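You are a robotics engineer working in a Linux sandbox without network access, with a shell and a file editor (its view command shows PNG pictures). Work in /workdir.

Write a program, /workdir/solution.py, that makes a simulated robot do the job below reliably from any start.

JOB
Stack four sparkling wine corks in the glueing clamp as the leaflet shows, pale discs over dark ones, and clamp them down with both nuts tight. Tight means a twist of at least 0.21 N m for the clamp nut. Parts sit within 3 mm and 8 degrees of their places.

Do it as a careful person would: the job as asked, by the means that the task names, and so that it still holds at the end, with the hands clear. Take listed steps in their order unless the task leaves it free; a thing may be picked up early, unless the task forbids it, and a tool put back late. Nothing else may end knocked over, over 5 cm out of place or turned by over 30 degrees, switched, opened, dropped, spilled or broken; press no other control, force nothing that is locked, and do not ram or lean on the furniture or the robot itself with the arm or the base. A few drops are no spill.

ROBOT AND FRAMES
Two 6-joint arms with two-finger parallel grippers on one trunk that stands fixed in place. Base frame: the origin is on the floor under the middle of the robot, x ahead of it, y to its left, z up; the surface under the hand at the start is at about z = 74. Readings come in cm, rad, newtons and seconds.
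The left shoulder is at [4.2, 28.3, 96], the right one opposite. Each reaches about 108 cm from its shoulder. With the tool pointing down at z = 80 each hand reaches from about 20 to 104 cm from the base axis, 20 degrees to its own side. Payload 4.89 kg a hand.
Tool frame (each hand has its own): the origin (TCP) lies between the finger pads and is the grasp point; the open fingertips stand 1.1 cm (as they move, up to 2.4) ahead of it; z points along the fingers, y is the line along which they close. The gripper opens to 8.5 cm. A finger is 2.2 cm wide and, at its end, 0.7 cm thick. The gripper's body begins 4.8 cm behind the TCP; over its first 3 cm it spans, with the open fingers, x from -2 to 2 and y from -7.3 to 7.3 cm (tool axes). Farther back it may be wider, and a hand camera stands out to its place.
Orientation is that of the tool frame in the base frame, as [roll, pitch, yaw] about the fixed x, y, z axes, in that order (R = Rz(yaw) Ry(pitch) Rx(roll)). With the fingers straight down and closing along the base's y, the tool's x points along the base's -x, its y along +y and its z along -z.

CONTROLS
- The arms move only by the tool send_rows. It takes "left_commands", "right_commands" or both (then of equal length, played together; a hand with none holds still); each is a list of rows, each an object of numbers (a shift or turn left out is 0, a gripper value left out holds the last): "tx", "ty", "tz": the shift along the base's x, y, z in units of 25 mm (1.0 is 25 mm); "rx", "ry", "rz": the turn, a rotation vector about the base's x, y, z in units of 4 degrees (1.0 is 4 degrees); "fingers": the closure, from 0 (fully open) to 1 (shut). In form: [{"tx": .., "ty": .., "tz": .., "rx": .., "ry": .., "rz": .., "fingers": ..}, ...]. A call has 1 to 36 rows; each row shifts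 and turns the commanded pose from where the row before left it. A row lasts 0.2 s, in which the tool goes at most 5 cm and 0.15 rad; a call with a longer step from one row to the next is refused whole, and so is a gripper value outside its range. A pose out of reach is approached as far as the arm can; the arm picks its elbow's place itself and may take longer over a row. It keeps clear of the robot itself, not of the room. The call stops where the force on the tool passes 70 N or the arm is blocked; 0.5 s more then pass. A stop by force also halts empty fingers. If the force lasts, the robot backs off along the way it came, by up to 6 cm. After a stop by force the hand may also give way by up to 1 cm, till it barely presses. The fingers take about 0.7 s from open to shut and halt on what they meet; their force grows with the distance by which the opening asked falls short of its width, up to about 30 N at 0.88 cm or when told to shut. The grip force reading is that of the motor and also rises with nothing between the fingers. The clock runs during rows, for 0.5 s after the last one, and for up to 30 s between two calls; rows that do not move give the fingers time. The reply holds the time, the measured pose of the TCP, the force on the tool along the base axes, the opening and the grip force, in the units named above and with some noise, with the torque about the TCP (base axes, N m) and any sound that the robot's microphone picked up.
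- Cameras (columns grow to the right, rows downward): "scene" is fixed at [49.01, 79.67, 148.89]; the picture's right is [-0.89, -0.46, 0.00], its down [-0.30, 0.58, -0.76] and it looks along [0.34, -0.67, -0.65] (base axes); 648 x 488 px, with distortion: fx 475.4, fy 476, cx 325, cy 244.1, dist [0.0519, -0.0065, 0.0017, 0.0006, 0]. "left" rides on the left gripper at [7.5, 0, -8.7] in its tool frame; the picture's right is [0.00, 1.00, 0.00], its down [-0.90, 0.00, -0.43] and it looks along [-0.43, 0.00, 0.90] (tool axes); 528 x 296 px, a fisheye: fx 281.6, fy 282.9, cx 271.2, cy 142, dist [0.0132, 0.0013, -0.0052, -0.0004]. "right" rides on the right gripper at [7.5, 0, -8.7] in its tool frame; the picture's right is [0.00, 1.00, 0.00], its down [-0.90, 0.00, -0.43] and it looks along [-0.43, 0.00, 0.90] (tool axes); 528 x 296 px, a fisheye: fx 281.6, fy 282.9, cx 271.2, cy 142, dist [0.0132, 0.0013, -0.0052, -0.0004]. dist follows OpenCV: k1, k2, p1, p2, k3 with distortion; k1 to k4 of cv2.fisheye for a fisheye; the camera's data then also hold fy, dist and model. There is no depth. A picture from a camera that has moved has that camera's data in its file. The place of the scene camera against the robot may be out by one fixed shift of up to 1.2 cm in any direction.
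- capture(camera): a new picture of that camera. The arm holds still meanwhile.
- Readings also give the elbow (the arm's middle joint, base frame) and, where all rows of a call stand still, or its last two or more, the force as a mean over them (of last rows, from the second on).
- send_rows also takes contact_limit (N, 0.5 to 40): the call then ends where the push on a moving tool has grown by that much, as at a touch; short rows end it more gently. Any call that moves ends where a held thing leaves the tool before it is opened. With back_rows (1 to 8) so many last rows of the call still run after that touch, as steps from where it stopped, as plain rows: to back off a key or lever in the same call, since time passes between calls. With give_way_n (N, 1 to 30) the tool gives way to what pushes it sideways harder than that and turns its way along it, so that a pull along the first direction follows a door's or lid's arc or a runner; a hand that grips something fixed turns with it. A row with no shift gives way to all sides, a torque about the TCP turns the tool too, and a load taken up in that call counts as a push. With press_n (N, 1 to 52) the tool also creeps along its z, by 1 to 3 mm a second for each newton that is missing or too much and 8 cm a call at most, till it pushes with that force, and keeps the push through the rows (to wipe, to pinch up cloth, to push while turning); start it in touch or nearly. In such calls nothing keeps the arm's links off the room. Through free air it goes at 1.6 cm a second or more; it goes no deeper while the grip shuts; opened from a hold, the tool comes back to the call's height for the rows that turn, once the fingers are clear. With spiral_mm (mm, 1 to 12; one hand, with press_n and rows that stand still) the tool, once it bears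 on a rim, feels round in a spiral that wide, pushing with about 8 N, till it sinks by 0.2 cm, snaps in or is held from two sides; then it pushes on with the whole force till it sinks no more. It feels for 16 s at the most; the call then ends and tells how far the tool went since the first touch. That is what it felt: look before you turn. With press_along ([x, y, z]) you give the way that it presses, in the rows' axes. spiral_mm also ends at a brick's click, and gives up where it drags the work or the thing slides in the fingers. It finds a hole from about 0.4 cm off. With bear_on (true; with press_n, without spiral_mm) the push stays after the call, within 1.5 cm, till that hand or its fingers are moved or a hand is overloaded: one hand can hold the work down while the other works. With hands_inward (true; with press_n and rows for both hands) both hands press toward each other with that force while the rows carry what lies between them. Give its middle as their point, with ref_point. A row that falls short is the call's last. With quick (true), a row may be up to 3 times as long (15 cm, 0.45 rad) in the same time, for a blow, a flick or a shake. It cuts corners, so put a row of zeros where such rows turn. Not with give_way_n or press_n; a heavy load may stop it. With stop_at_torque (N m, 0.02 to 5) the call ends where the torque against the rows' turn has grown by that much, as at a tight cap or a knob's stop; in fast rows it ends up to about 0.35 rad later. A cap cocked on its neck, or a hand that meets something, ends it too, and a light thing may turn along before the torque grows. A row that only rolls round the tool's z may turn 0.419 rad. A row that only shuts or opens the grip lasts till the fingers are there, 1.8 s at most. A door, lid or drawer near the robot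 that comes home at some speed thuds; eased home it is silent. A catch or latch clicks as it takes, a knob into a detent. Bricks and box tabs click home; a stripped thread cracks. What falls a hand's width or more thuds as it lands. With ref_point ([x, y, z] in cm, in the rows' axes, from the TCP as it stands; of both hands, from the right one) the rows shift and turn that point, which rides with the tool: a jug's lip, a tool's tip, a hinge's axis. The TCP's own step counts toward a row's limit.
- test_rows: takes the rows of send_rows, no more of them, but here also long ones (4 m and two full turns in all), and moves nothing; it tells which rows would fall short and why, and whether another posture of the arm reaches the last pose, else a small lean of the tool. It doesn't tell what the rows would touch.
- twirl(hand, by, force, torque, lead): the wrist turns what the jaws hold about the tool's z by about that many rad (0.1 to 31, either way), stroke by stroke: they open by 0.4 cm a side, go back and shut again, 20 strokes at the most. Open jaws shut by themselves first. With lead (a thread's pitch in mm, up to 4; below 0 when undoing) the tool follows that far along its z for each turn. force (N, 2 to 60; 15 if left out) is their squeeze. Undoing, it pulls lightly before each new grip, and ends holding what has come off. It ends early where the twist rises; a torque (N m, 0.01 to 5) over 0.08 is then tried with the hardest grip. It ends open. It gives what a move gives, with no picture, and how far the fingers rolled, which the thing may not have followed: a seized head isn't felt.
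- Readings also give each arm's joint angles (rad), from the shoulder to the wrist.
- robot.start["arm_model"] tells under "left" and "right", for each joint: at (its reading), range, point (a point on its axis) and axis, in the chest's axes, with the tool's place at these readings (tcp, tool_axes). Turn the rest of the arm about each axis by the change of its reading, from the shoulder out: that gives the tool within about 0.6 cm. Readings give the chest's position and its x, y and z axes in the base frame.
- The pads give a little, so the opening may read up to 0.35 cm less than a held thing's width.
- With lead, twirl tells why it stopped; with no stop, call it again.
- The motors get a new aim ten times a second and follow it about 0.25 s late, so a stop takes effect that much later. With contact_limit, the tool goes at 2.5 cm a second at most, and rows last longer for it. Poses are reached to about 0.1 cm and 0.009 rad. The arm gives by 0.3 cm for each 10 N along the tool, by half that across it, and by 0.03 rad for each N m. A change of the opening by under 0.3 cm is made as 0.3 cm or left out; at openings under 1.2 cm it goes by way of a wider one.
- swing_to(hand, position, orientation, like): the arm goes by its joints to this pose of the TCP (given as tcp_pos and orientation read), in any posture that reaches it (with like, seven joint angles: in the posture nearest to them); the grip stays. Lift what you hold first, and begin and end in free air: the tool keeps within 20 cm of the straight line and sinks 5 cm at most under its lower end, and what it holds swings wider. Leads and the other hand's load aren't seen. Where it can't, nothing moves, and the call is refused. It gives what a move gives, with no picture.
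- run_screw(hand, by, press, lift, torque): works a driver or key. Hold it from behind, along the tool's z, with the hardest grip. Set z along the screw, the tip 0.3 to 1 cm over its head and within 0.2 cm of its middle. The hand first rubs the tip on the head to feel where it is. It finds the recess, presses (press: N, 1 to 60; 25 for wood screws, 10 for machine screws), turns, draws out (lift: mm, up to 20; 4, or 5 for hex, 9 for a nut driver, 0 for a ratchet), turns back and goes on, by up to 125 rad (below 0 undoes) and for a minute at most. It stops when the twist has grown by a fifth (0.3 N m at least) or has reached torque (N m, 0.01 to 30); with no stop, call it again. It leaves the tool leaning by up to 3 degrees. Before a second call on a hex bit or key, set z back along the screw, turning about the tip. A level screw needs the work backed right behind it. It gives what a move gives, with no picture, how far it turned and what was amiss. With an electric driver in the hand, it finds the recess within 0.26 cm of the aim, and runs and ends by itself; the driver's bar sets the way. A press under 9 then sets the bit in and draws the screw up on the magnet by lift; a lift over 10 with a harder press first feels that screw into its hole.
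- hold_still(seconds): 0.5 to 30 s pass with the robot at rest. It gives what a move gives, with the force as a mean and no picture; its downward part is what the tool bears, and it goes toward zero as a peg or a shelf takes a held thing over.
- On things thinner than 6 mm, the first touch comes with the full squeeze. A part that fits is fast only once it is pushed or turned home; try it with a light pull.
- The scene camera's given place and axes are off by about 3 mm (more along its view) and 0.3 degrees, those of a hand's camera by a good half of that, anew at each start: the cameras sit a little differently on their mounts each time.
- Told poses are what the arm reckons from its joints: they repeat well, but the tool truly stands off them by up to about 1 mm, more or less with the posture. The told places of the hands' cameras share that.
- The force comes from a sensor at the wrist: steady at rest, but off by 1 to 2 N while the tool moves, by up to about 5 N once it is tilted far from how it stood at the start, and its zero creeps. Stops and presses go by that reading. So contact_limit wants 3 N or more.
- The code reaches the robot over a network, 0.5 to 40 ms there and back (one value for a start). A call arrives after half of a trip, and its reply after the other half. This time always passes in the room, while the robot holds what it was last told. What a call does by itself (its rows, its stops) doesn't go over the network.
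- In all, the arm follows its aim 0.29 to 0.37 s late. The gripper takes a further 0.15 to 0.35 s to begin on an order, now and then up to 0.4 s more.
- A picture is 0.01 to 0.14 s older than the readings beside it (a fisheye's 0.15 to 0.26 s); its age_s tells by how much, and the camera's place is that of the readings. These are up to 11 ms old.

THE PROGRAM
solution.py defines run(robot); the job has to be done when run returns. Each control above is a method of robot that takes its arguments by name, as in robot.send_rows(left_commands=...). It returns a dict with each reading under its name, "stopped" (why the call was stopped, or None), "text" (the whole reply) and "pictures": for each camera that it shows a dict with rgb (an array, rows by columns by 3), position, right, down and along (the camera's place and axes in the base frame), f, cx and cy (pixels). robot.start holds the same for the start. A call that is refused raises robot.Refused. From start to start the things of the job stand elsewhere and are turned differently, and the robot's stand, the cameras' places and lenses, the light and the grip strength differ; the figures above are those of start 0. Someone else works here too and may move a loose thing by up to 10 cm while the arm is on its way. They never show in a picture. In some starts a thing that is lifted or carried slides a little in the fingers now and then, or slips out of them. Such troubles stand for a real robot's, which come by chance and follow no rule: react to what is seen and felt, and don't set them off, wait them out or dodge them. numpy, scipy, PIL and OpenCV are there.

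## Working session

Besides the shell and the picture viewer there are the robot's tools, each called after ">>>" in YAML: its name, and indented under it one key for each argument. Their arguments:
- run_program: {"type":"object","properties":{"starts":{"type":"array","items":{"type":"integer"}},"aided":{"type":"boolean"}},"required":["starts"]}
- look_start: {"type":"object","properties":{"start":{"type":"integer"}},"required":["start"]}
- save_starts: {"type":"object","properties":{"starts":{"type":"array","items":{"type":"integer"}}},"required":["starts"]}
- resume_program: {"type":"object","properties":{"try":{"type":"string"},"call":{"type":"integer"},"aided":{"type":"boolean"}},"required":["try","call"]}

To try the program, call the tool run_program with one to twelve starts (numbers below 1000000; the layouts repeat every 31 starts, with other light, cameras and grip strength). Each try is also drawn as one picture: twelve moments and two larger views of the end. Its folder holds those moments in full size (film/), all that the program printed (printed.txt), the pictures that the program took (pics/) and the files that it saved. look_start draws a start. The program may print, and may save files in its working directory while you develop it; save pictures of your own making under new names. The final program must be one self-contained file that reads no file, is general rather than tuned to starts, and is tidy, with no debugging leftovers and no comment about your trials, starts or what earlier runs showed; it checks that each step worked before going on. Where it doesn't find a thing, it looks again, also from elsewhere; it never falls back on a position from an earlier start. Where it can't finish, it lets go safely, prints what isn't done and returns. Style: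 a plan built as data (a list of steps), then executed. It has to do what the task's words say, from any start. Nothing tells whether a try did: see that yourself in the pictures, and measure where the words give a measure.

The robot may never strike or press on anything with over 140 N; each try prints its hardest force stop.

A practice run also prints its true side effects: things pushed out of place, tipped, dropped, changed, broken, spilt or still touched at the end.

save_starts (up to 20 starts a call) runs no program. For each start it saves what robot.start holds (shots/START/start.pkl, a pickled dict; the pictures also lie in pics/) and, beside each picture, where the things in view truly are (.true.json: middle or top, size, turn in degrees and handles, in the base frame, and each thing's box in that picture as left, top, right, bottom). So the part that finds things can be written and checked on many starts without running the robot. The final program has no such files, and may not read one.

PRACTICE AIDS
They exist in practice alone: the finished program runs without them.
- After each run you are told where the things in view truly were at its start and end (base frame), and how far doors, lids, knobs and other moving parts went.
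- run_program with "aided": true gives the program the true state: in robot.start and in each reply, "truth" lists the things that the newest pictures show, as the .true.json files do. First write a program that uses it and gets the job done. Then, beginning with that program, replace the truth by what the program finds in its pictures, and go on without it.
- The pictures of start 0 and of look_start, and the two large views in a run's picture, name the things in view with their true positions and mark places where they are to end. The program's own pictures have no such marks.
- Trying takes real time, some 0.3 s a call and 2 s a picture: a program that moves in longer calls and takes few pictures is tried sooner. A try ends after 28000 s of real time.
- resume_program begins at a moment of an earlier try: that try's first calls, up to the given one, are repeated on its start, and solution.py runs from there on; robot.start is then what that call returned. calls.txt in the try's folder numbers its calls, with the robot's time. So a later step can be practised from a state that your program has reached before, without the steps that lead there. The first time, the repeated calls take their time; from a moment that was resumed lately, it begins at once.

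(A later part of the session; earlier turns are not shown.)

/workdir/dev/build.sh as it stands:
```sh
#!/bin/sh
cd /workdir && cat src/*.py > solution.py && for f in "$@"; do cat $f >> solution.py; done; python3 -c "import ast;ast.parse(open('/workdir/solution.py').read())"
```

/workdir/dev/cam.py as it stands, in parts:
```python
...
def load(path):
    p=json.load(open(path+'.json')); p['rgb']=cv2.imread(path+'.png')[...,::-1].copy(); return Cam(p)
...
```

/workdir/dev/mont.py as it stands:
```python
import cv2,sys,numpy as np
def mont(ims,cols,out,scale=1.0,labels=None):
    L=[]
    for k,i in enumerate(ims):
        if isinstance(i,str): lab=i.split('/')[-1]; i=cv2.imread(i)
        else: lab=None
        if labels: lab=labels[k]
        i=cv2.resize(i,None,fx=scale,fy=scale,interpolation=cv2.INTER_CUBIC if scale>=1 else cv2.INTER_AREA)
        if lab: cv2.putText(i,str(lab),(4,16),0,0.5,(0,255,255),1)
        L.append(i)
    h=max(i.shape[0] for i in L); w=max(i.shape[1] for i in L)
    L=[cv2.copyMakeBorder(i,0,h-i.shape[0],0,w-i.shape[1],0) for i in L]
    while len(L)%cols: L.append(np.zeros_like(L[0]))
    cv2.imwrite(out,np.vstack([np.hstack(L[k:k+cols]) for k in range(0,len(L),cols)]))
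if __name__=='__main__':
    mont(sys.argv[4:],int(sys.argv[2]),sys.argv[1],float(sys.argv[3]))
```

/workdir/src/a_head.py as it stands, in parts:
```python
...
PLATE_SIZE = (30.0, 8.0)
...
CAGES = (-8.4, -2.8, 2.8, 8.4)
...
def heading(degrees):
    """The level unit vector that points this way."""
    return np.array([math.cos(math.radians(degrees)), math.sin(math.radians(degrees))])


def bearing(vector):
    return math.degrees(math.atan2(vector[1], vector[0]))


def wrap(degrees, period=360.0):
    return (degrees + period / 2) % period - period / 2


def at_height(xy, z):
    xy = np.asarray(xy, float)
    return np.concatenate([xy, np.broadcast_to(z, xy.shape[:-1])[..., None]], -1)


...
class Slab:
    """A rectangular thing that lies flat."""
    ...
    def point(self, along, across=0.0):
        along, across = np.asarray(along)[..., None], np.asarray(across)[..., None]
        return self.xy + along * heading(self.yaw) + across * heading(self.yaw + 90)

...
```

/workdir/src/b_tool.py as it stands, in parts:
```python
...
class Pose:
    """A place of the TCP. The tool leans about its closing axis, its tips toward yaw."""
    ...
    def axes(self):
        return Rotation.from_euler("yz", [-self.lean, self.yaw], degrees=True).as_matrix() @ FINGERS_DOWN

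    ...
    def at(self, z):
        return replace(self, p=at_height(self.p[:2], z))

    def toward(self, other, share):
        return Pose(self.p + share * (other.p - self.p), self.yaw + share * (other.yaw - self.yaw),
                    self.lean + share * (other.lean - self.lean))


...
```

View /workdir/tmp/a.png

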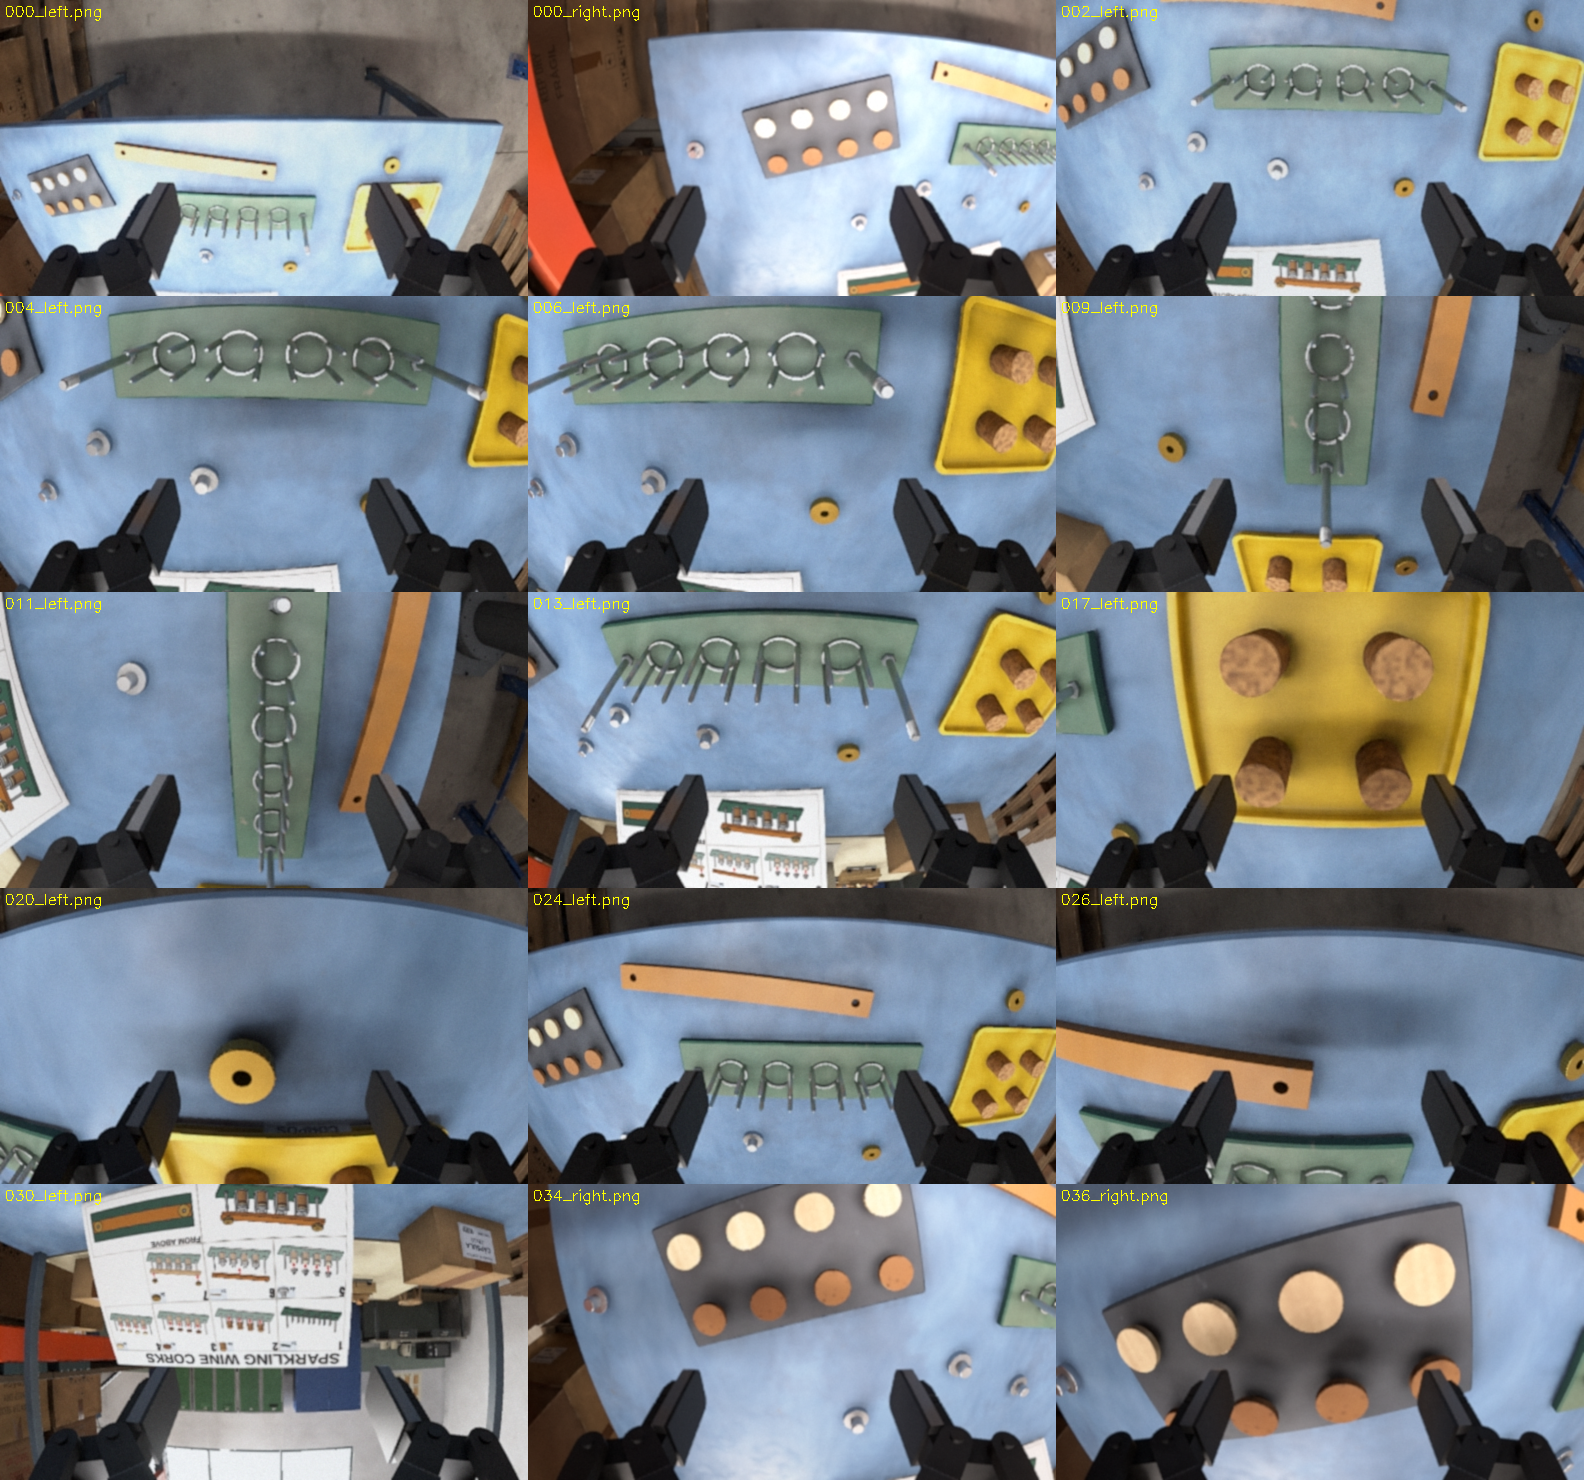

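```bash
cd /workdir && python3 - <<'E'
import pickle,numpy as np
np.set_printoptions(precision=2,suppress=True,linewidth=160)
s=pickle.load(open('shots/0/start.pkl','rb'))
print([k for k in s])
for h in ('left','right'):
    m=s['arm_model'][h]
    print(h, m if not isinstance(m,dict) else {k:v for k,v in m.items()})
print({k:(v if k!='rgb' else v.shape) for k,v in s['pictures']['left'].items()})
E
cat runs/003_start0/calls.txt | head -20; tail -12 runs/005_start0/printed.txt
```

```text
['stopped', 'text', 'clock', 'left_tcp_pos', 'left_orientation', 'left_contact_force', 'left_torque', 'left_grip_width', 'left_gripper_force', 'left_joint angles', 'left_elbow', 'right_tcp_pos', 'right_orientation', 'right_contact_force', 'right_torque', 'right_grip_width', 'right_gripper_force', 'right_joint angles', 'right_elbow', 'chest position', 'chest axes', 'pictures', 'arm_model']
left {'at': [0.13387, -0.02094, 0.0, 1.78111, 1.76034, 1.57062, 0.13387], 'range': [[-2.96706, 2.96706], [-1.65806, 1.95477], [0.0, 0.0], [0.03491, 2.86234], [-1.15192, 4.76475], [-2.96706, 2.96706], [-3.05433, 3.05433]], 'point': [[6.0, 42.0, 0.0], [4.16, 28.32, 0.0], [4.16, 28.32, 0.0], [5.03, 41.42, 42.49], [43.18, 36.29, 35.11], [41.49, 23.7, 35.11], [51.4, 22.37, 25.12]], 'axis': [[0.0, 0.0, -1.0], [0.1334, 0.9911, 0.0], [0.0, 0.0, 0.0], [0.1334, 0.9911, 0.0], [-0.1334, -0.9911, 0.0], [0.9911, -0.1334, 0.0002], [-0.0002, 0.0001, 1.0]], 'slides': [False, False, False, False, False, False, False], 'tcp': [51.4, 22.37, 10.91], 'tool_axes': [[-1.0, 0.0, -0.0002], [0.0, 1.0, -0.0001], [0.0002, -0.0001, -1.0]]}
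right {'at': [0.03142, 0.27733, 0.0, 1.47306, 1.74987, 1.57097, 0.03211], 'range': [[-2.96706, 2.96706], [-1.65806, 1.95477], [0.0, 0.0], [0.03491, 2.86234], [-1.15192, 4.76475], [-2.96706, 2.96706], [-3.05433, 3.05433]], 'point': [[6.0, -42.0, 0.0], [5.57, -28.21, 0.0], [5.57, -28.21, 0.0], [17.61, -40.93, 40.88], [56.16, -39.72, 33.87], [55.76, -27.03, 33.87], [65.75, -26.71, 23.86]], 'axis': [[0.0, 0.0, 1.0], [-0.0315, 0.9995, 0.0], [0.0, 0.0, 0.0], [-0.0315, 0.9995, 0.0], [0.0315, -0.9995, 0.0], [-0.9995, -0.0315, 0.0005], [-0.0005, -0.0002, -1.0]], 'slides': [False, False, False, False, False, False, False], 'tcp': [65.74, -26.72, 9.66], 'tool_axes': [[-1.0, 0.0006, 0.0005], [0.0006, 1.0, -0.0002], [-0.0005, -0.0002, -1.0]]}
{'position': array([ 43.91,  22.32, 115.66]), 'right': array([-0.,  1., -0.]), 'down': array([0.9 , 0.  , 0.43]), 'along': array([ 0.43, -0.  , -0.9 ]), 'f': 281.6, 'cx': 271.2, 'cy': 142.0, 'fy': 282.9, 'dist': array([ 0.01,  0.  , -0.01, -0.  ]), 'model': 'fisheye', 'age_s': 0.22, 'rgb': (296, 528, 3)}
1 2.2 s send_rows
2 2.2 s capture
3 3.5 s send_rows
4 3.5 s capture
5 4.7 s send_rows
6 4.8 s capture
7 8.0 s send_rows
8 8.0 s capture
9 9.2 s send_rows
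10 9.3 s capture
11 12.5 s send_rows
12 12.5 s capture
13 14.8 s send_rows
14 16.0 s send_rows
15 16.0 s capture
16 17.4 s send_rows
17 18.5 s send_rows
18 18.5 s capture
19 20.1 s send_rows
20 22.3 s send_rows
down t 101.4 cmd [78.03 28.1  83.8 ] err [-0.07 -0.04 -0.07] [ 1. -0. -1.] F [-0.2, -0.5, 0.8] T [0.07, -0.04, 0.01] 2.52 0.0
grip t 102.9 [77.95, 28.06, 83.71] [3.141, 0.0, 3.141] F [0.1, -0.7, 0.6] T [0.15, 0.03, -0.01] w 0.77 29.3 None
dragy t 104.1 cmd [78.03 28.8  83.8 ] err [-0.11 -0.55 -0.11] [-9.  2. -5.] F [1.1, -14.1, 0.8] T [-0.14, 0.1, -0.01] 0.77 30.2
dragy t 105.3 cmd [78.03 29.5  83.8 ] err [-0.11 -0.52 -0.22] [-9.  2. -4.] F [-0.7, -13.6, -0.5] T [-0.03, -0.05, -0.03] 0.77 29.8
dragy t 106.5 cmd [78.03 30.2  83.8 ] err [-0.15 -0.54 -0.27] [-9.  4. -4.] F [-1.0, -12.1, 0.3] T [-0.09, 0.05, -0.03] 0.77 29.7
dragy t 107.8 cmd [78.03 30.9  83.8 ] err [-0.13 -0.54 -0.28] [-9.  4. -4.] F [-1.1, -12.8, 0.1] T [-0.08, -0.02, -0.03] 0.77 29.2
dragx t 110.0 cmd [81.03 30.9  83.8 ] err [-0.19 -0.16 -0.51] [-2.  9. -2.] F [-5.2, -2.1, -0.7] T [-0.09, -0.03, -0.04] 0.77 29.5
dragx t 112.2 cmd [84.03 30.9  83.8 ] err [-0.07 -0.24 -0.61] [-4.  5. -2.] F [-2.6, -4.6, -3.3] T [0.01, 0.05, 0.01] 0.8 29.4
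dragx t 114.4 cmd [87.03 30.9  83.8 ] err [-0.12 -0.31 -0.67] [-4.  7. -1.] F [-4.1, -5.7, -4.6] T [-0.02, -0.09, 0.03] 0.77 29.9
dragx t 116.7 cmd [90.03 30.9  83.8 ] err [-0.1  -0.29 -0.72] [-6.  7.  2.] F [-3.6, -6.1, -4.2] T [-0.03, -0.05, 0.1] 0.77 29.9
open t 118.5 [89.93, 30.61, 83.08] [-3.136, -0.006, -3.14] F [-0.3, -0.5, 0.2] T [0.06, -0.05, 0.01] w 2.57 0.1 None
stopped stopped in row 15 (right hand): the arm was blocked (forearm on something outside); the commanded pose is now the measured one
```

```bash
cd /workdir && cat > dev/xlib.py <<'E'

import pickle
np.set_printoptions(precision=2,suppress=True,linewidth=200)
class X:
    def __init__(s,robot):
        s.r=robot; s.last=robot.start; s.shots=[]; s.yaw={}
        for h in('left','right'): s.yaw[h]=wrap(bearing(s.R(h)[:,1])-90)
    def p(s,h): return np.array(s.last[h+'_tcp_pos'])
    def R(s,h): return Rotation.from_euler('xyz',s.last[h+'_orientation']).as_matrix()
    def pose(s,h):
        R=s.R(h); yaw=s.yaw[h]+wrap(bearing(R[:,1])-90-s.yaw[h]); s.yaw[h]=yaw
        return Pose(s.p(h),yaw,math.degrees(math.atan2(R[:2,2]@heading(yaw),-R[2,2])))
    def rows(s,h,goals,step=4.0,rstep=7.5):
        cur=s.pose(h); p,R=s.p(h),s.R(h); rows=[]
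        for g in goals:
            n=max(1,math.ceil(np.linalg.norm(g.p-cur.p)/step),math.ceil(math.hypot(g.yaw-cur.yaw,g.lean-cur.lean)/rstep))
            for i in range(1,n+1):
                q=cur.toward(g,i/n); w=Rotation.from_matrix(q.axes@R.T).as_rotvec(degrees=True)/4
                rows.append(dict(zip(['tx','ty','tz','rx','ry','rz'],map(float,[*((q.p-p)/2.5),*w])))); p,R=q.p,q.axes
            cur=g
        return rows
    def send(s,h,rows,**k):
        for i in range(0,len(rows),30):
            s.last=s.r.send_rows(**{h+'_commands':rows[i:i+30]},**k); s.pose(h)
            if s.last['stopped']: print('   STOP',s.last['stopped']); break
        return s.last
    def go(s,h,*goals,step=4.0,hold=1,tag=None,w=None,**k):
        rows=s.rows(h,goals,step)+[{} for _ in range(hold)]
        if w is not None: rows[0]['fingers']=1-w/8.5
        s.send(h,rows,**k)
        if not s.last['stopped']: s.yaw[h]=goals[-1].yaw
        if tag: s.show(h,tag,goals[-1])
    def grip(s,h,w,tag=None):
        s.send(h,[dict(fingers=float(np.clip(1-w/8.5,0,1)))])
        if tag: s.show(h,tag)
    def show(s,h,t='',g=None):
        L=s.last
        e='' if g is None else f"err {s.p(h)-g.p} {np.round(Rotation.from_matrix(s.R(h)@g.axes.T).as_rotvec()*1000)}"
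        print(t,'t',L['clock'],L[h+'_tcp_pos'],e,'F',L[h+'_contact_force'],'T',L[h+'_torque'],'w',L[h+'_grip_width'],L[h+'_gripper_force'])
    def shot(s,c,name=''):
        r=s.r.capture(camera=c)
        p=dict(r['pictures'][c]); p['name']=name; p['cam']=c; p['truth']=r.get('truth')
        if c!='scene': p['tcp']=s.p(c); p['R']=s.R(c); p['w']=s.last[c+'_grip_width']
        s.shots.append(p); pickle.dump(s.shots,open('shots.pkl','wb'))
        return p
def things(truth,name):
    T=truth['things'] if isinstance(truth,dict) else truth
    return [t for t in T if t['name']==name]
E
cat > tmp/e1.py <<'E'
def run(robot):
    x=X(robot); tr=robot.start['truth']
    b=things(tr,'clamp base')[0]; plate=Slab(np.array(b['centre'][:2]),b['yaw'],PLATE_SIZE)
    T=2.33
    def P(xy,tip,yaw,lean=0): return Pose(at_height(xy,tip)-T*Pose(np.zeros(3),yaw,lean).axes[:,2],yaw,lean)
    def carry(h,xy,tip,yaw,lean,xy2,tip2,yaw2,tag,w0=5.0,hover=None,drop=0.0):
        x.go(h,x.pose(h).at(92),P(xy,tip+7,yaw,lean).at(92),P(xy,tip+5,yaw,lean),w=w0,hold=2)
        x.shot(h,tag+' above')
        x.go(h,P(xy,tip,yaw,lean),step=2,tag=tag+' down')
        x.grip(h,0,tag+' grip')
        x.go(h,P(xy,tip+3,yaw,lean),hold=2,tag=tag+' lift'); x.shot(h,tag+' held')
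        x.go(h,P(xy,88,yaw,lean),P(xy2,88,yaw2,lean),P(xy2,hover,yaw2,lean),hold=2,tag=tag+' hover'); x.shot(h,tag+' hover')
        x.go(h,P(xy2,tip2+drop,yaw2,lean),step=.5,contact_limit=5,tag=tag+' set')
        x.grip(h,x.last[h+'_grip_width']+1.2)
        x.go(h,P(xy2,84,yaw2,lean),hold=2); x.shot(h,tag+' after')
    for i,c in enumerate(things(tr,'cork body')):
        carry('left',c['centre'][:2],76.0,0,0,plate.point(CAGES[i]),76.4,plate.yaw-180,f'cork{i}',hover=83.6)
    x.go('left',x.pose('left').at(95),Pose(np.array([60,40,98.]),0))
    for kind,top in(('dark cork disc',78.6),('pale cork disc',79.2)):
        for i,c in enumerate(things(tr,kind)):
            carry('right',c['centre'][:2],75.9,plate.yaw,25,plate.point(CAGES[i]),top,plate.yaw,f'{kind}{i}',w0=4.2,hover=82.4,drop=0.15)
    x.go('right',x.pose('right').at(95),Pose(np.array([60,-26,98.]),0))
    x.shot('scene')
E
sh dev/build.sh dev/xlib.py tmp/e1.py && python3 -c "
import pickle;print(type(pickle.load(open('/workdir/runs/006_start0/shots.pkl','rb'))[0]['truth']))"
```

```text
<class 'list'>
```

>>> run_program:
  starts: [0]
  aided: true

```text
start 0: the program ran to its end; ended at 224 s after 147 calls; force stops 0; side effects: none; picture: runs/007_start0/film.png
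truly, at the start (base frame, cm): clamp base middle [77.8, 15.3, 79.5], turned 89.0 degrees; cork body middle [84.0, 43.1, 76.2], turned -91.0 degrees; dark cork disc middle [75.9, -13.7, 76.1], turned -75.0 degrees; pale cork disc middle [69.8, -15.3, 76.1], turned -75.0 degrees; press pad middle [93.6, -15.2, 75.2], turned 124.0 degrees; cork body middle [84.2, 50.3, 76.2], turned -91.0 degrees; dark cork disc middle [77.4, -19.1, 76.1], turned -75.0 degrees; pale cork disc middle [71.2, -20.7, 76.1], turned -75.0 degrees; press pad middle [78.5, -43.7, 75.2], turned -112.0 degrees; cork body middle [77.2, 43.3, 76.2], turned -91.0 degrees; dark cork disc middle [78.8, -24.5, 76.1], turned -75.0 degrees; pale cork disc middle [72.6, -26.2, 76.1], turned -75.0 degrees; press pad middle [90.5, 8.1, 75.2], turned 135.0 degrees; cork body middle [77.4, 50.5, 76.2], turned -91.0 degrees; dark cork disc middle [80.2, -29.9, 76.1], turned -75.0 degrees; pale cork disc middle [74.0, -31.6, 76.1], turned -75.0 degrees
truly, at the end (base frame, cm): clamp base middle [78.1, 19.1, 79.5], turned 88.0 degrees; cork body middle [77.8, 10.7, 77.2], turned 178.0 degrees; dark cork disc middle [77.8, 10.7, 79.3], turned -75.0 degrees; pale cork disc middle [77.6, 8.0, 77.2], turned 57.0 degrees; press pad middle [93.6, -15.2, 75.2], turned 124.0 degrees; cork body middle [78.0, 16.3, 77.2], turned 178.0 degrees; dark cork disc middle [78.0, 16.3, 79.3], turned -76.0 degrees; press pad middle [78.5, -43.7, 75.2], turned -112.0 degrees; cork body middle [78.2, 21.9, 77.2], turned 176.0 degrees; dark cork disc middle [78.2, 21.9, 79.3], turned -72.0 degrees; pale cork disc middle [78.9, 18.5, 76.9], turned -10.0 degrees; press pad middle [90.5, 8.1, 75.2], turned 135.0 degrees; cork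 body middle [78.4, 27.5, 77.2], turned 179.0 degrees; pale cork disc middle [74.0, -31.6, 76.1], turned -75.0 degrees; press pad middle [86.4, -3.7, 75.2], turned 148.0 degrees; clamp bar middle [67.1, 8.5, 74.6], turned -98.0 degrees
r t 182.5 [77.75, 11.5, 84.45] err [ 0.02 -0.02 -0.06] [-3.  0.  3.] F [0.9, -0.4, -0.1] T [0.08, 0.14, 0.09] w 3.04 29.5
   STOP stopped in row 4 (right hand): the force on the tool changed by as much as was asked; the commanded pose now lies on the row's line, as far along as the tool got
pale cork disc1 set t 184.0 [77.79, 11.52, 83.36] err [0.06 0.   1.9 ] [-1.  0.  3.] F [1.2, -0.8, 1.2] T [0.1, 0.13, 0.1] w 3.04 29.5
pale cork disc2 down t 192.0 [72.54, -27.21, 77.98] err [-0.04 -0.03 -0.03] [ 4. -0.  2.] F [1.3, -0.3, -0.3] T [0.09, 0.2, 0.12] w 4.23 0.2
pale cork disc2 grip t 193.8 [72.55, -27.21, 77.99]  F [0.9, -0.5, 0.0] T [0.11, 0.14, 0.1] w 3.04 29.9
pale cork disc2 lift t 195.0 [72.6, -27.12, 81.08] err [0.02 0.06 0.07] [-5. -3. -6.] F [0.9, -1.1, -0.4] T [0.2, 0.13, 0.08] w 3.04 29.4
pale cork disc2 hover t 199.5 [77.85, 17.06, 84.5] err [ 0.02 -0.06 -0.01] [4. 1. 1.] F [0.4, -0.6, 0.0] T [0.11, 0.07, 0.05] w 3.04 29.9
   STOP stopped in row 5 (right hand): the force on the tool changed by as much as was asked; the commanded pose now lies on the row's line, as far along as the tool got
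pale cork disc2 set t 201.1 [77.86, 17.09, 83.32] err [ 0.03 -0.03  1.86] [4. 1. 1.] F [1.0, -1.3, 0.6] T [0.18, 0.1, 0.08] w 3.04 29.6
   STOP stopped in row 18 (right hand): the arm was blocked (forearm on something outside); the commanded pose is now the measured one
   STOP stopped in row 3 (right hand): the arm was blocked (forearm on something outside); the commanded pose is now the measured one
pale cork disc3 down t 208.8 [74.45, -32.68, 90.87] err [ 0.47 -0.1  12.86] [ -4. -23.   1.] F [1.3, -1.2, -0.4] T [0.2, 0.17, 0.1] w 4.23 0.0
pale cork disc3 grip t 210.2 [74.48, -32.72, 90.87]  F [1.1, -1.4, -0.2] T [0.21, 0.15, 0.1] w 0.0 24.1
   STOP stopped in row 2 (right hand): the arm was blocked (forearm on something outside); the commanded pose is now the measured one
pale cork disc3 lift t 211.1 [74.94, -32.84, 90.95] err [ 0.96 -0.26  9.94] [ -9. -37.   4.] F [0.3, -0.6, -0.3] T [0.09, 0.07, 0.04] w 0.0 24.4
pale cork disc3 hover t 215.6 [77.83, 22.6, 84.31] err [-0.1  -0.11 -0.2 ] [ 4. -0. -6.] F [1.4, -1.1, -0.2] T [0.16, 0.19, 0.12] w 0.0 24.0
   STOP stopped in row 6 (right hand): the force on the tool changed by as much as was asked; the commanded pose now lies on the row's line, as far along as the tool got
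pale cork disc3 set t 217.3 [78.05, 22.64, 82.88] err [ 0.12 -0.07  1.42] [ 2. -1.  5.] F [4.1, -1.0, -1.1] T [0.17, 0.05, 0.06] w 0.0 23.5
```

```bash
cd /workdir && head -72 runs/007_start0/printed.txt | cut -c1-200
```

```text
cork0 down t 5.9 [84.0, 43.08, 78.43] err [ 0.   -0.02  0.1 ] [ 1. -0. -1.] F [0.5, -0.6, 0.3] T [0.09, 0.06, 0.0] w 5.03 0.1
cork0 grip t 7.3 [84.0, 43.08, 78.44]  F [0.6, -0.7, 0.3] T [0.1, 0.09, 0.0] w 3.04 30.7
cork0 lift t 8.6 [83.98, 43.1, 81.3] err [-0.02  0.   -0.03] [ 1. -0. -1.] F [0.0, -0.2, 0.0] T [0.02, 0.0, -0.01] w 3.04 30.3
cork0 hover t 13.2 [77.65, 6.94, 85.92] err [-0.    0.04 -0.01] [-2.  4. -1.] F [0.4, -0.5, 0.3] T [0.06, 0.06, 0.01] w 3.04 29.9
   STOP stopped in row 7 (left hand): the force on the tool changed by as much as was asked; the commanded pose now lies on the row's line, as far along as the tool got
cork0 set t 15.2 [77.6, 6.92, 83.48] err [-0.05  0.02  4.75] [ 2. -4. -2.] F [-0.1, -1.6, 0.5] T [0.06, 0.14, -0.01] w 3.04 30.1
cork1 down t 23.8 [84.18, 50.21, 78.3] err [-0.02 -0.09 -0.03] [ 2.  2. -2.] F [0.2, -0.1, 0.2] T [0.02, 0.03, 0.01] w 5.03 0.1
cork1 grip t 25.8 [84.17, 50.23, 78.31]  F [-0.3, 0.3, 0.1] T [-0.04, -0.05, 0.0] w 3.04 29.9
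cork1 lift t 27.0 [84.2, 50.35, 81.34] err [0.   0.05 0.01] [ 4. -5.  7.] F [0.0, -1.1, 0.0] T [0.15, -0.01, 0.0] w 3.04 29.7
cork1 hover t 31.7 [77.72, 12.45, 85.91] err [-0.03 -0.05 -0.02] [ 0.  4. -1.] F [0.5, 0.1, 0.3] T [-0.02, 0.07, 0.01] w 3.04 29.8
   STOP stopped in row 16 (left hand): the force on the tool changed by as much as was asked; the commanded pose now lies on the row's line, as far along as the tool got
cork1 set t 35.5 [77.76, 12.46, 79.29] err [ 0.01 -0.04  0.56] [ 0.  4. -1.] F [0.2, -0.9, -0.3] T [0.12, 0.0, 0.01] w 3.04 29.6
cork2 down t 44.3 [77.17, 43.26, 78.29] err [-0.03 -0.04 -0.04] [-5. -0.  2.] F [0.4, -0.4, -0.2] T [0.06, 0.06, 0.0] w 5.03 0.1
cork2 grip t 46.1 [77.17, 43.25, 78.3]  F [0.6, -0.3, 0.0] T [0.04, 0.07, 0.0] w 3.04 30.0
cork2 lift t 47.3 [77.18, 43.38, 81.33] err [-0.02  0.08  0.  ] [-2. -7.  2.] F [-0.2, -0.5, 0.2] T [0.07, -0.03, 0.0] w 3.04 29.1
cork2 hover t 52.0 [77.9, 18.01, 85.9] err [ 0.05 -0.09 -0.03] [ 1. -2.  2.] F [0.4, -0.4, -0.2] T [0.05, 0.06, 0.0] w 3.04 29.2
   STOP stopped in row 16 (left hand): the force on the tool changed by as much as was asked; the commanded pose now lies on the row's line, as far along as the tool got
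cork2 set t 55.8 [77.85, 18.15, 79.31] err [0.   0.05 0.58] [ 2.  1. -7.] F [0.5, -0.4, 0.3] T [0.06, 0.05, 0.01] w 3.04 30.1
cork3 down t 64.6 [77.3, 50.46, 78.38] err [-0.1  -0.04  0.05] [-2. -2. -2.] F [0.1, 0.0, -0.4] T [0.01, 0.01, 0.01] w 5.03 0.1
cork3 grip t 66.4 [77.3, 50.46, 78.39]  F [-0.2, 0.0, -0.3] T [0.0, -0.04, 0.0] w 3.04 29.6
cork3 lift t 67.6 [77.4, 50.47, 81.26] err [ 0.   -0.03 -0.07] [ 6.  3. -2.] F [0.4, -0.7, -0.1] T [0.1, 0.06, 0.0] w 3.04 29.9
cork3 hover t 72.3 [77.91, 23.82, 85.93] err [-0.04  0.12  0.  ] [-3. -0.  5.] F [0.0, -0.1, -0.1] T [0.01, -0.01, 0.01] w 3.04 29.8
   STOP stopped in row 11 (left hand): the force on the tool changed by as much as was asked; the commanded pose now lies on the row's line, as far along as the tool got
cork3 set t 75.1 [78.01, 23.74, 81.62] err [0.06 0.04 2.89] [ 4.  4. -3.] F [0.1, -0.6, 0.2] T [0.06, 0.0, 0.01] w 3.04 29.8
dark cork disc0 down t 88.3 [75.91, -14.71, 77.97] err [ 0.03 -0.03 -0.04] [-1. -1. -0.] F [0.4, -0.8, -0.2] T [0.13, 0.08, 0.06] w 4.23 0.0
dark cork disc0 grip t 90.1 [75.91, -14.72, 77.98]  F [0.4, -0.9, -0.2] T [0.16, 0.06, 0.06] w 3.04 29.4
dark cork disc0 lift t 91.4 [75.83, -14.63, 81.07] err [-0.05  0.05  0.06] [ 6.  3. -0.] F [1.0, -0.9, -0.1] T [0.15, 0.17, 0.09] w 3.04 30.4
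dark cork disc0 hover t 94.6 [77.62, 5.89, 84.47] err [-0.02 -0.03 -0.04] [-3. -1. -0.] F [1.2, -0.7, -0.2] T [0.11, 0.18, 0.12] w 3.04 29.7
   STOP stopped in row 9 (right hand): the force on the tool changed by as much as was asked; the commanded pose now lies on the row's line, as far along as the tool got
dark cork disc0 set t 97.0 [77.64, 5.89, 81.22] err [ 0.   -0.03  0.36] [-3. -1. -0.] F [0.8, -0.9, 0.2] T [0.09, 0.17, 0.12] w 3.04 29.6
dark cork disc1 down t 104.6 [77.44, -20.07, 78.04] err [0.06 0.01 0.03] [ 2.  1. -1.] F [0.8, -0.4, 0.0] T [0.08, 0.11, 0.09] w 4.23 0.1
dark cork disc1 grip t 106.0 [77.44, -20.07, 78.06]  F [0.9, -0.5, 0.6] T [0.08, 0.12, 0.08] w 3.04 29.6
dark cork disc1 lift t 107.3 [77.33, -20.1, 81.03] err [-0.05 -0.02  0.02] [2. 1. 1.] F [1.1, -1.0, -0.5] T [0.18, 0.16, 0.08] w 3.04 29.7
dark cork disc1 hover t 110.9 [77.67, 11.55, 84.5] err [-0.06  0.03 -0.01] [ 2. -1. -2.] F [0.6, -1.4, 0.2] T [0.18, 0.1, 0.07] w 3.04 29.7
   STOP stopped in row 9 (right hand): the force on the tool changed by as much as was asked; the commanded pose now lies on the row's line, as far along as the tool got
dark cork disc1 set t 113.4 [77.72, 11.55, 81.23] err [-0.01  0.03  0.37] [ 2. -1. -0.] F [0.5, -0.6, 0.5] T [0.11, 0.06, 0.05] w 3.04 30.0
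dark cork disc2 down t 121.5 [78.77, -25.43, 78.01] err [-0.01  0.05 -0.  ] [-3.  6. -1.] F [1.2, -1.1, 0.3] T [0.16, 0.18, 0.11] w 4.23 0.1
dark cork disc2 grip t 122.8 [78.73, -25.42, 78.1]  F [0.8, -0.8, 1.3] T [0.19, 0.14, 0.08] w 3.04 29.4
dark cork disc2 lift t 124.0 [78.81, -25.49, 81.0] err [ 0.03 -0.01 -0.01] [-7. -5. -2.] F [0.7, -0.7, -0.9] T [0.17, 0.11, 0.06] w 3.04 29.5
dark cork disc2 hover t 128.3 [77.73, 17.08, 84.46] err [-0.1  -0.04 -0.05] [6. 6. 4.] F [0.5, -0.7, -0.1] T [0.13, 0.08, 0.05] w 3.04 29.7
   STOP stopped in row 6 (right hand): the force on the tool changed by as much as was asked; the commanded pose now lies on the row's line, as far along as the tool got
dark cork disc2 set t 130.0 [77.86, 17.12, 82.94] err [0.03 0.   2.08] [ 2. -5.  5.] F [1.9, 0.2, -0.2] T [0.12, 0.19, 0.1] w 3.04 30.0
   STOP stopped in row 18 (right hand): the arm was blocked (forearm on something outside); the commanded pose is now the measured one
   STOP stopped in row 3 (right hand): the arm was blocked (forearm on something outside); the commanded pose is now the measured one
dark cork disc3 down t 138.3 [80.56, -29.87, 90.78] err [ 0.38  1.01 12.77] [ -6. -19.  -0.] F [0.8, -1.0, -0.3] T [0.16, 0.12, 0.07] w 4.23 0.2
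dark cork disc3 grip t 140.4 [80.56, -29.83, 90.79]  F [1.1, -1.1, 0.0] T [0.18, 0.17, 0.1] w 0.0 23.9
   STOP stopped in row 3 (right hand): the arm was blocked (forearm on something outside); the commanded pose is now the measured one
dark cork disc3 lift t 141.3 [80.45, -29.91, 89.24] err [0.27 0.97 8.23] [-9. -9.  3.] F [1.4, -1.3, 0.8] T [0.15, 0.21, 0.11] w 0.0 24.0
dark cork disc3 hover t 145.8 [77.94, 22.67, 84.45] err [ 0.01 -0.04 -0.06] [4. 1. 1.] F [1.2, -1.1, 0.0] T [0.16, 0.16, 0.1] w 0.0 24.1
   STOP stopped in row 8 (right hand): the force on the tool changed by as much as was asked; the commanded pose now lies on the row's line, as far along as the tool got
dark cork disc3 set t 148.0 [77.99, 22.76, 81.66] err [0.06 0.05 0.8 ] [-5. -1.  1.] F [1.1, -0.9, -0.3] T [0.15, 0.17, 0.11] w 0.0 24.1
pale cork disc0 down t 160.6 [69.79, -16.26, 77.99] err [ 0.01  0.02 -0.02] [ 2.  1. -3.] F [1.4, -1.0, 0.1] T [0.14, 0.2, 0.11] w 4.2 0.1
pale cork disc0 grip t 161.9 [69.79, -16.26, 78.0]  F [1.3, -1.0, 0.0] T [0.16, 0.18, 0.11] w 3.04 29.7
pale cork disc0 lift t 163.1 [69.75, -16.26, 80.98] err [-0.03  0.02 -0.03] [ 2. -0.  5.] F [1.1, -0.9, -0.3] T [0.17, 0.16, 0.08] w 3.04 30.0
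pale cork disc0 hover t 166.3 [77.67, 6.02, 84.44] err [ 0.03  0.1  -0.07] [-2.  1. -6.] F [1.2, 2.3, 0.2] T [0.08, 0.19, 0.12] w 3.04 29.7
pale cork disc0 set t 168.4 [77.57, 5.85, 81.5] err [-0.07 -0.07  0.04] [-2.  3.  5.] F [0.9, 1.4, 1.5] T [0.2, 0.21, 0.12] w 3.04 29.7
pale cork disc1 down t 176.2 [71.21, -21.76, 78.06] err [ 0.03 -0.08  0.05] [ 4. -5. -4.] F [1.2, -1.0, 0.3] T [0.15, 0.18, 0.11] w 4.23 0.1
pale cork disc1 grip t 177.4 [71.22, -21.76, 78.08]  F [1.2, -1.2, 0.2] T [0.19, 0.15, 0.1] w 3.04 30.2
pale cork disc1 lift t 178.7 [71.14, -21.64, 81.01] err [-0.04  0.04 -0.  ] [-3.  0.  3.] F [1.1, -0.4, -0.3] T [0.1, 0.16, 0.08] w 3.04 29.5
pale cork disc1 hover t 182.5 [77.75, 11.5, 84.45] err [ 0.02 -0.02 -0.06] [-3.  0.  3.] F [0.9, -0.4, -0.1] T [0.08, 0.14, 0.09] w 3.04 29.5
   STOP stopped in row 4 (right hand): the force on the tool changed by as much as was asked; the commanded pose now lies on the row's line, as far along as the tool got
pale cork disc1 set t 184.0 [77.79, 11.52, 83.36] err [0.06 0.   1.9 ] [-1.  0.  3.] F [1.2, -0.8, 1.2] T [0.1, 0.13, 0.1] w 3.04 29.5
pale cork disc2 down t 192.0 [72.54, -27.21, 77.98] err [-0.04 -0.03 -0.03] [ 4. -0.  2.] F [1.3, -0.3, -0.3] T [0.09, 0.2, 0.12] w 4.23 0.2
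pale cork disc2 grip t 193.8 [72.55, -27.21, 77.99]  F [0.9, -0.5, 0.0] T [0.11, 0.14, 0.1] w 3.04 29.9
pale cork disc2 lift t 195.0 [72.6, -27.12, 81.08] err [0.02 0.06 0.07] [-5. -3. -6.] F [0.9, -1.1, -0.4] T [0.2, 0.13, 0.08] w 3.04 29.4
pale cork disc2 hover t 199.5 [77.85, 17.06, 84.5] err [ 0.02 -0.06 -0.01] [4. 1. 1.] F [0.4, -0.6, 0.0] T [0.11, 0.07, 0.05] w 3.04 29.9
   STOP stopped in row 5 (right hand): the force on the tool changed by as much as was asked; the commanded pose now lies on the row's line, as far along as the tool got
pale cork disc2 set t 201.1 [77.86, 17.09, 83.32] err [ 0.03 -0.03  1.86] [4. 1. 1.] F [1.0, -1.3, 0.6] T [0.18, 0.1, 0.08] w 3.04 29.6
   STOP stopped in row 18 (right hand): the arm was blocked (forearm on something outside); the commanded pose is now the measured one
   STOP stopped in row 3 (right hand): the arm was blocked (forearm on something outside); the commanded pose is now the measured one
pale cork disc3 down t 208.8 [74.45, -32.68, 90.87] err [ 0.47 -0.1  12.86] [ -4. -23.   1.] F [1.3, -1.2, -0.4] T [0.2, 0.17, 0.1] w 4.23 0.0
pale cork disc3 grip t 210.2 [74.48, -32.72, 90.87]  F [1.1, -1.4, -0.2] T [0.21, 0.15, 0.1] w 0.0 24.1
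```

View /workdir/runs/007_start0/film.png

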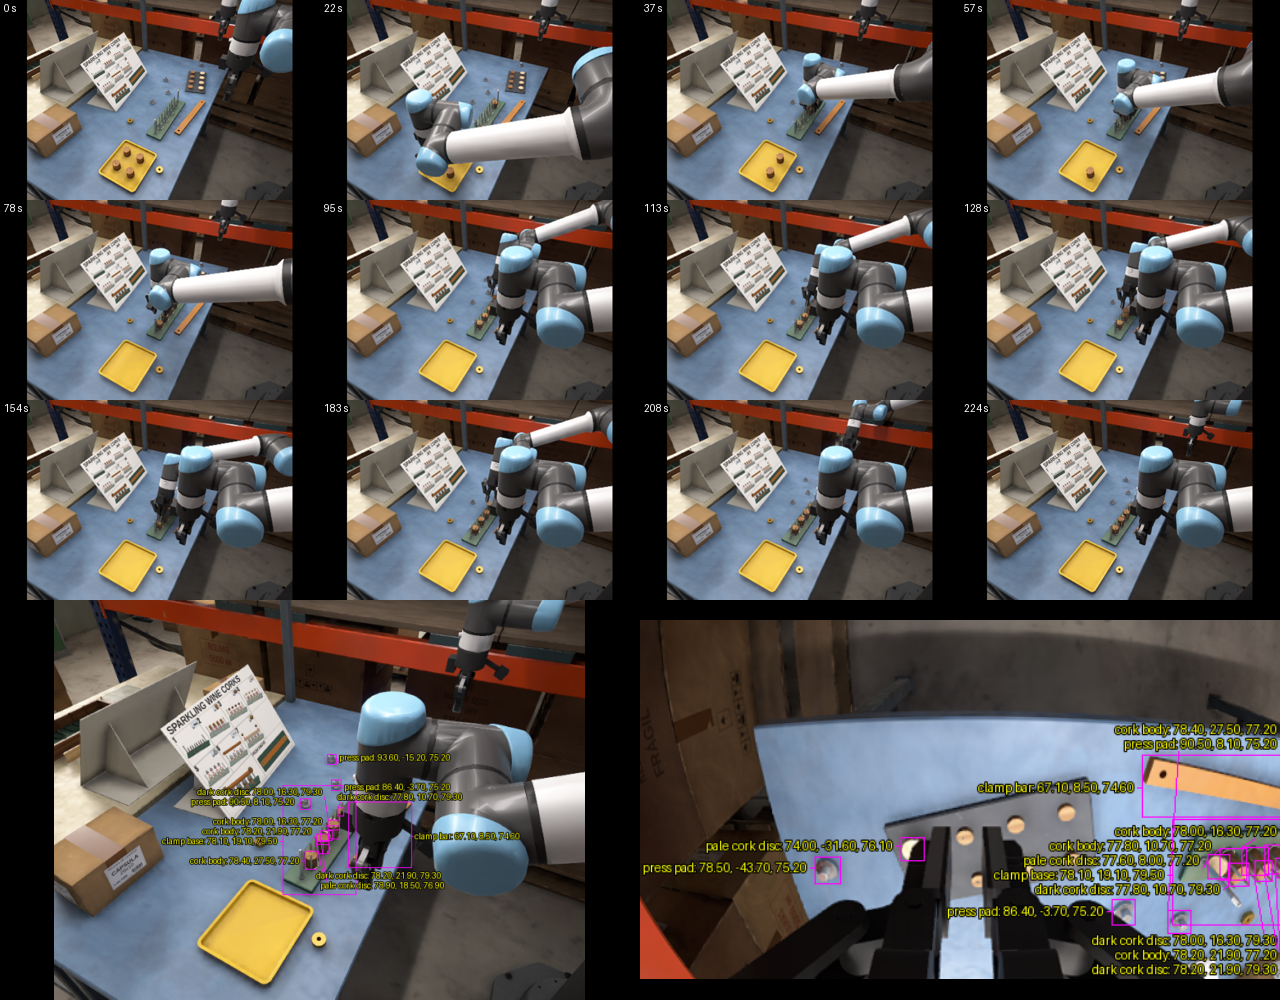

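```bash
cd /workdir && python3 - <<'E'
import pickle,sys,numpy as np
sys.path.insert(0,'dev')
from mont import mont
S=pickle.load(open('runs/007_start0/shots.pkl','rb'))
last=None
for i,s in enumerate(S):
    b=[t for t in s['truth'] if t['name']=='clamp base']
    if b and b[0]['centre']!=last: last=b[0]['centre']; print(i,s['name'],last,b[0]['yaw'])
names=set(t['name'] for s in S for t in s['truth']); print(names)
for n in names:
    print([t for s in S for t in s['truth'] if t['name']==n][0])
sel=[0,1,2,3,6,7,14,15,17,18,19,26]
mont([S[i]['rgb'][...,::-1] for i in sel],3,'tmp/a.png',1.0,[S[i]['name'] for i in sel])
E
```

```text
0 cork0 above [77.8, 15.3, 79.5] 89.0
31 dark cork disc3 after [77.7, 15.6, 82.0] 89.0
32 pale cork disc0 above [78.1, 19.1, 79.5] 88.0
{'clamp bar', 'dark cork disc', 'press pad', 'clamp base', 'pale cork disc', 'clamp nut', 'cork body'}
{'name': 'clamp bar', 'centre': [67.1, 8.5, 74.6], 'size': [29.2, 3.0, 1.2], 'yaw': -98.0, 'tilt': 0, 'foot_top_z': [74.0, 75.2]}
{'name': 'dark cork disc', 'centre': [75.9, -13.7, 76.1], 'size': [3.0, 3.0, 0.6], 'yaw': -75.0, 'tilt': 0, 'foot_top_z': [75.8, 76.4]}
{'name': 'press pad', 'centre': [93.6, -15.2, 75.2], 'size': [3.0, 3.0, 2.4], 'yaw': 124.0, 'tilt': 0, 'foot_top_z': [74.0, 76.4]}
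{'name': 'clamp base', 'centre': [77.8, 15.3, 79.5], 'size': [30.0, 8.0, 11.0], 'yaw': 89.0, 'tilt': 0, 'foot_top_z': [74.0, 85.0]}
{'name': 'pale cork disc', 'centre': [69.8, -15.3, 76.1], 'size': [3.0, 3.0, 0.6], 'yaw': -75.0, 'tilt': 0, 'foot_top_z': [75.8, 76.4]}
{'name': 'clamp nut', 'centre': [93.8, 26.4, 74.7], 'size': [3.1, 3.1, 1.4], 'yaw': 39.0, 'tilt': 0, 'foot_top_z': [74.0, 75.4]}
{'name': 'cork body', 'centre': [84.0, 43.1, 76.2], 'size': [3.0, 3.0, 3.6], 'yaw': -91.0, 'tilt': 0, 'foot_top_z': [74.4, 78.0]}
```

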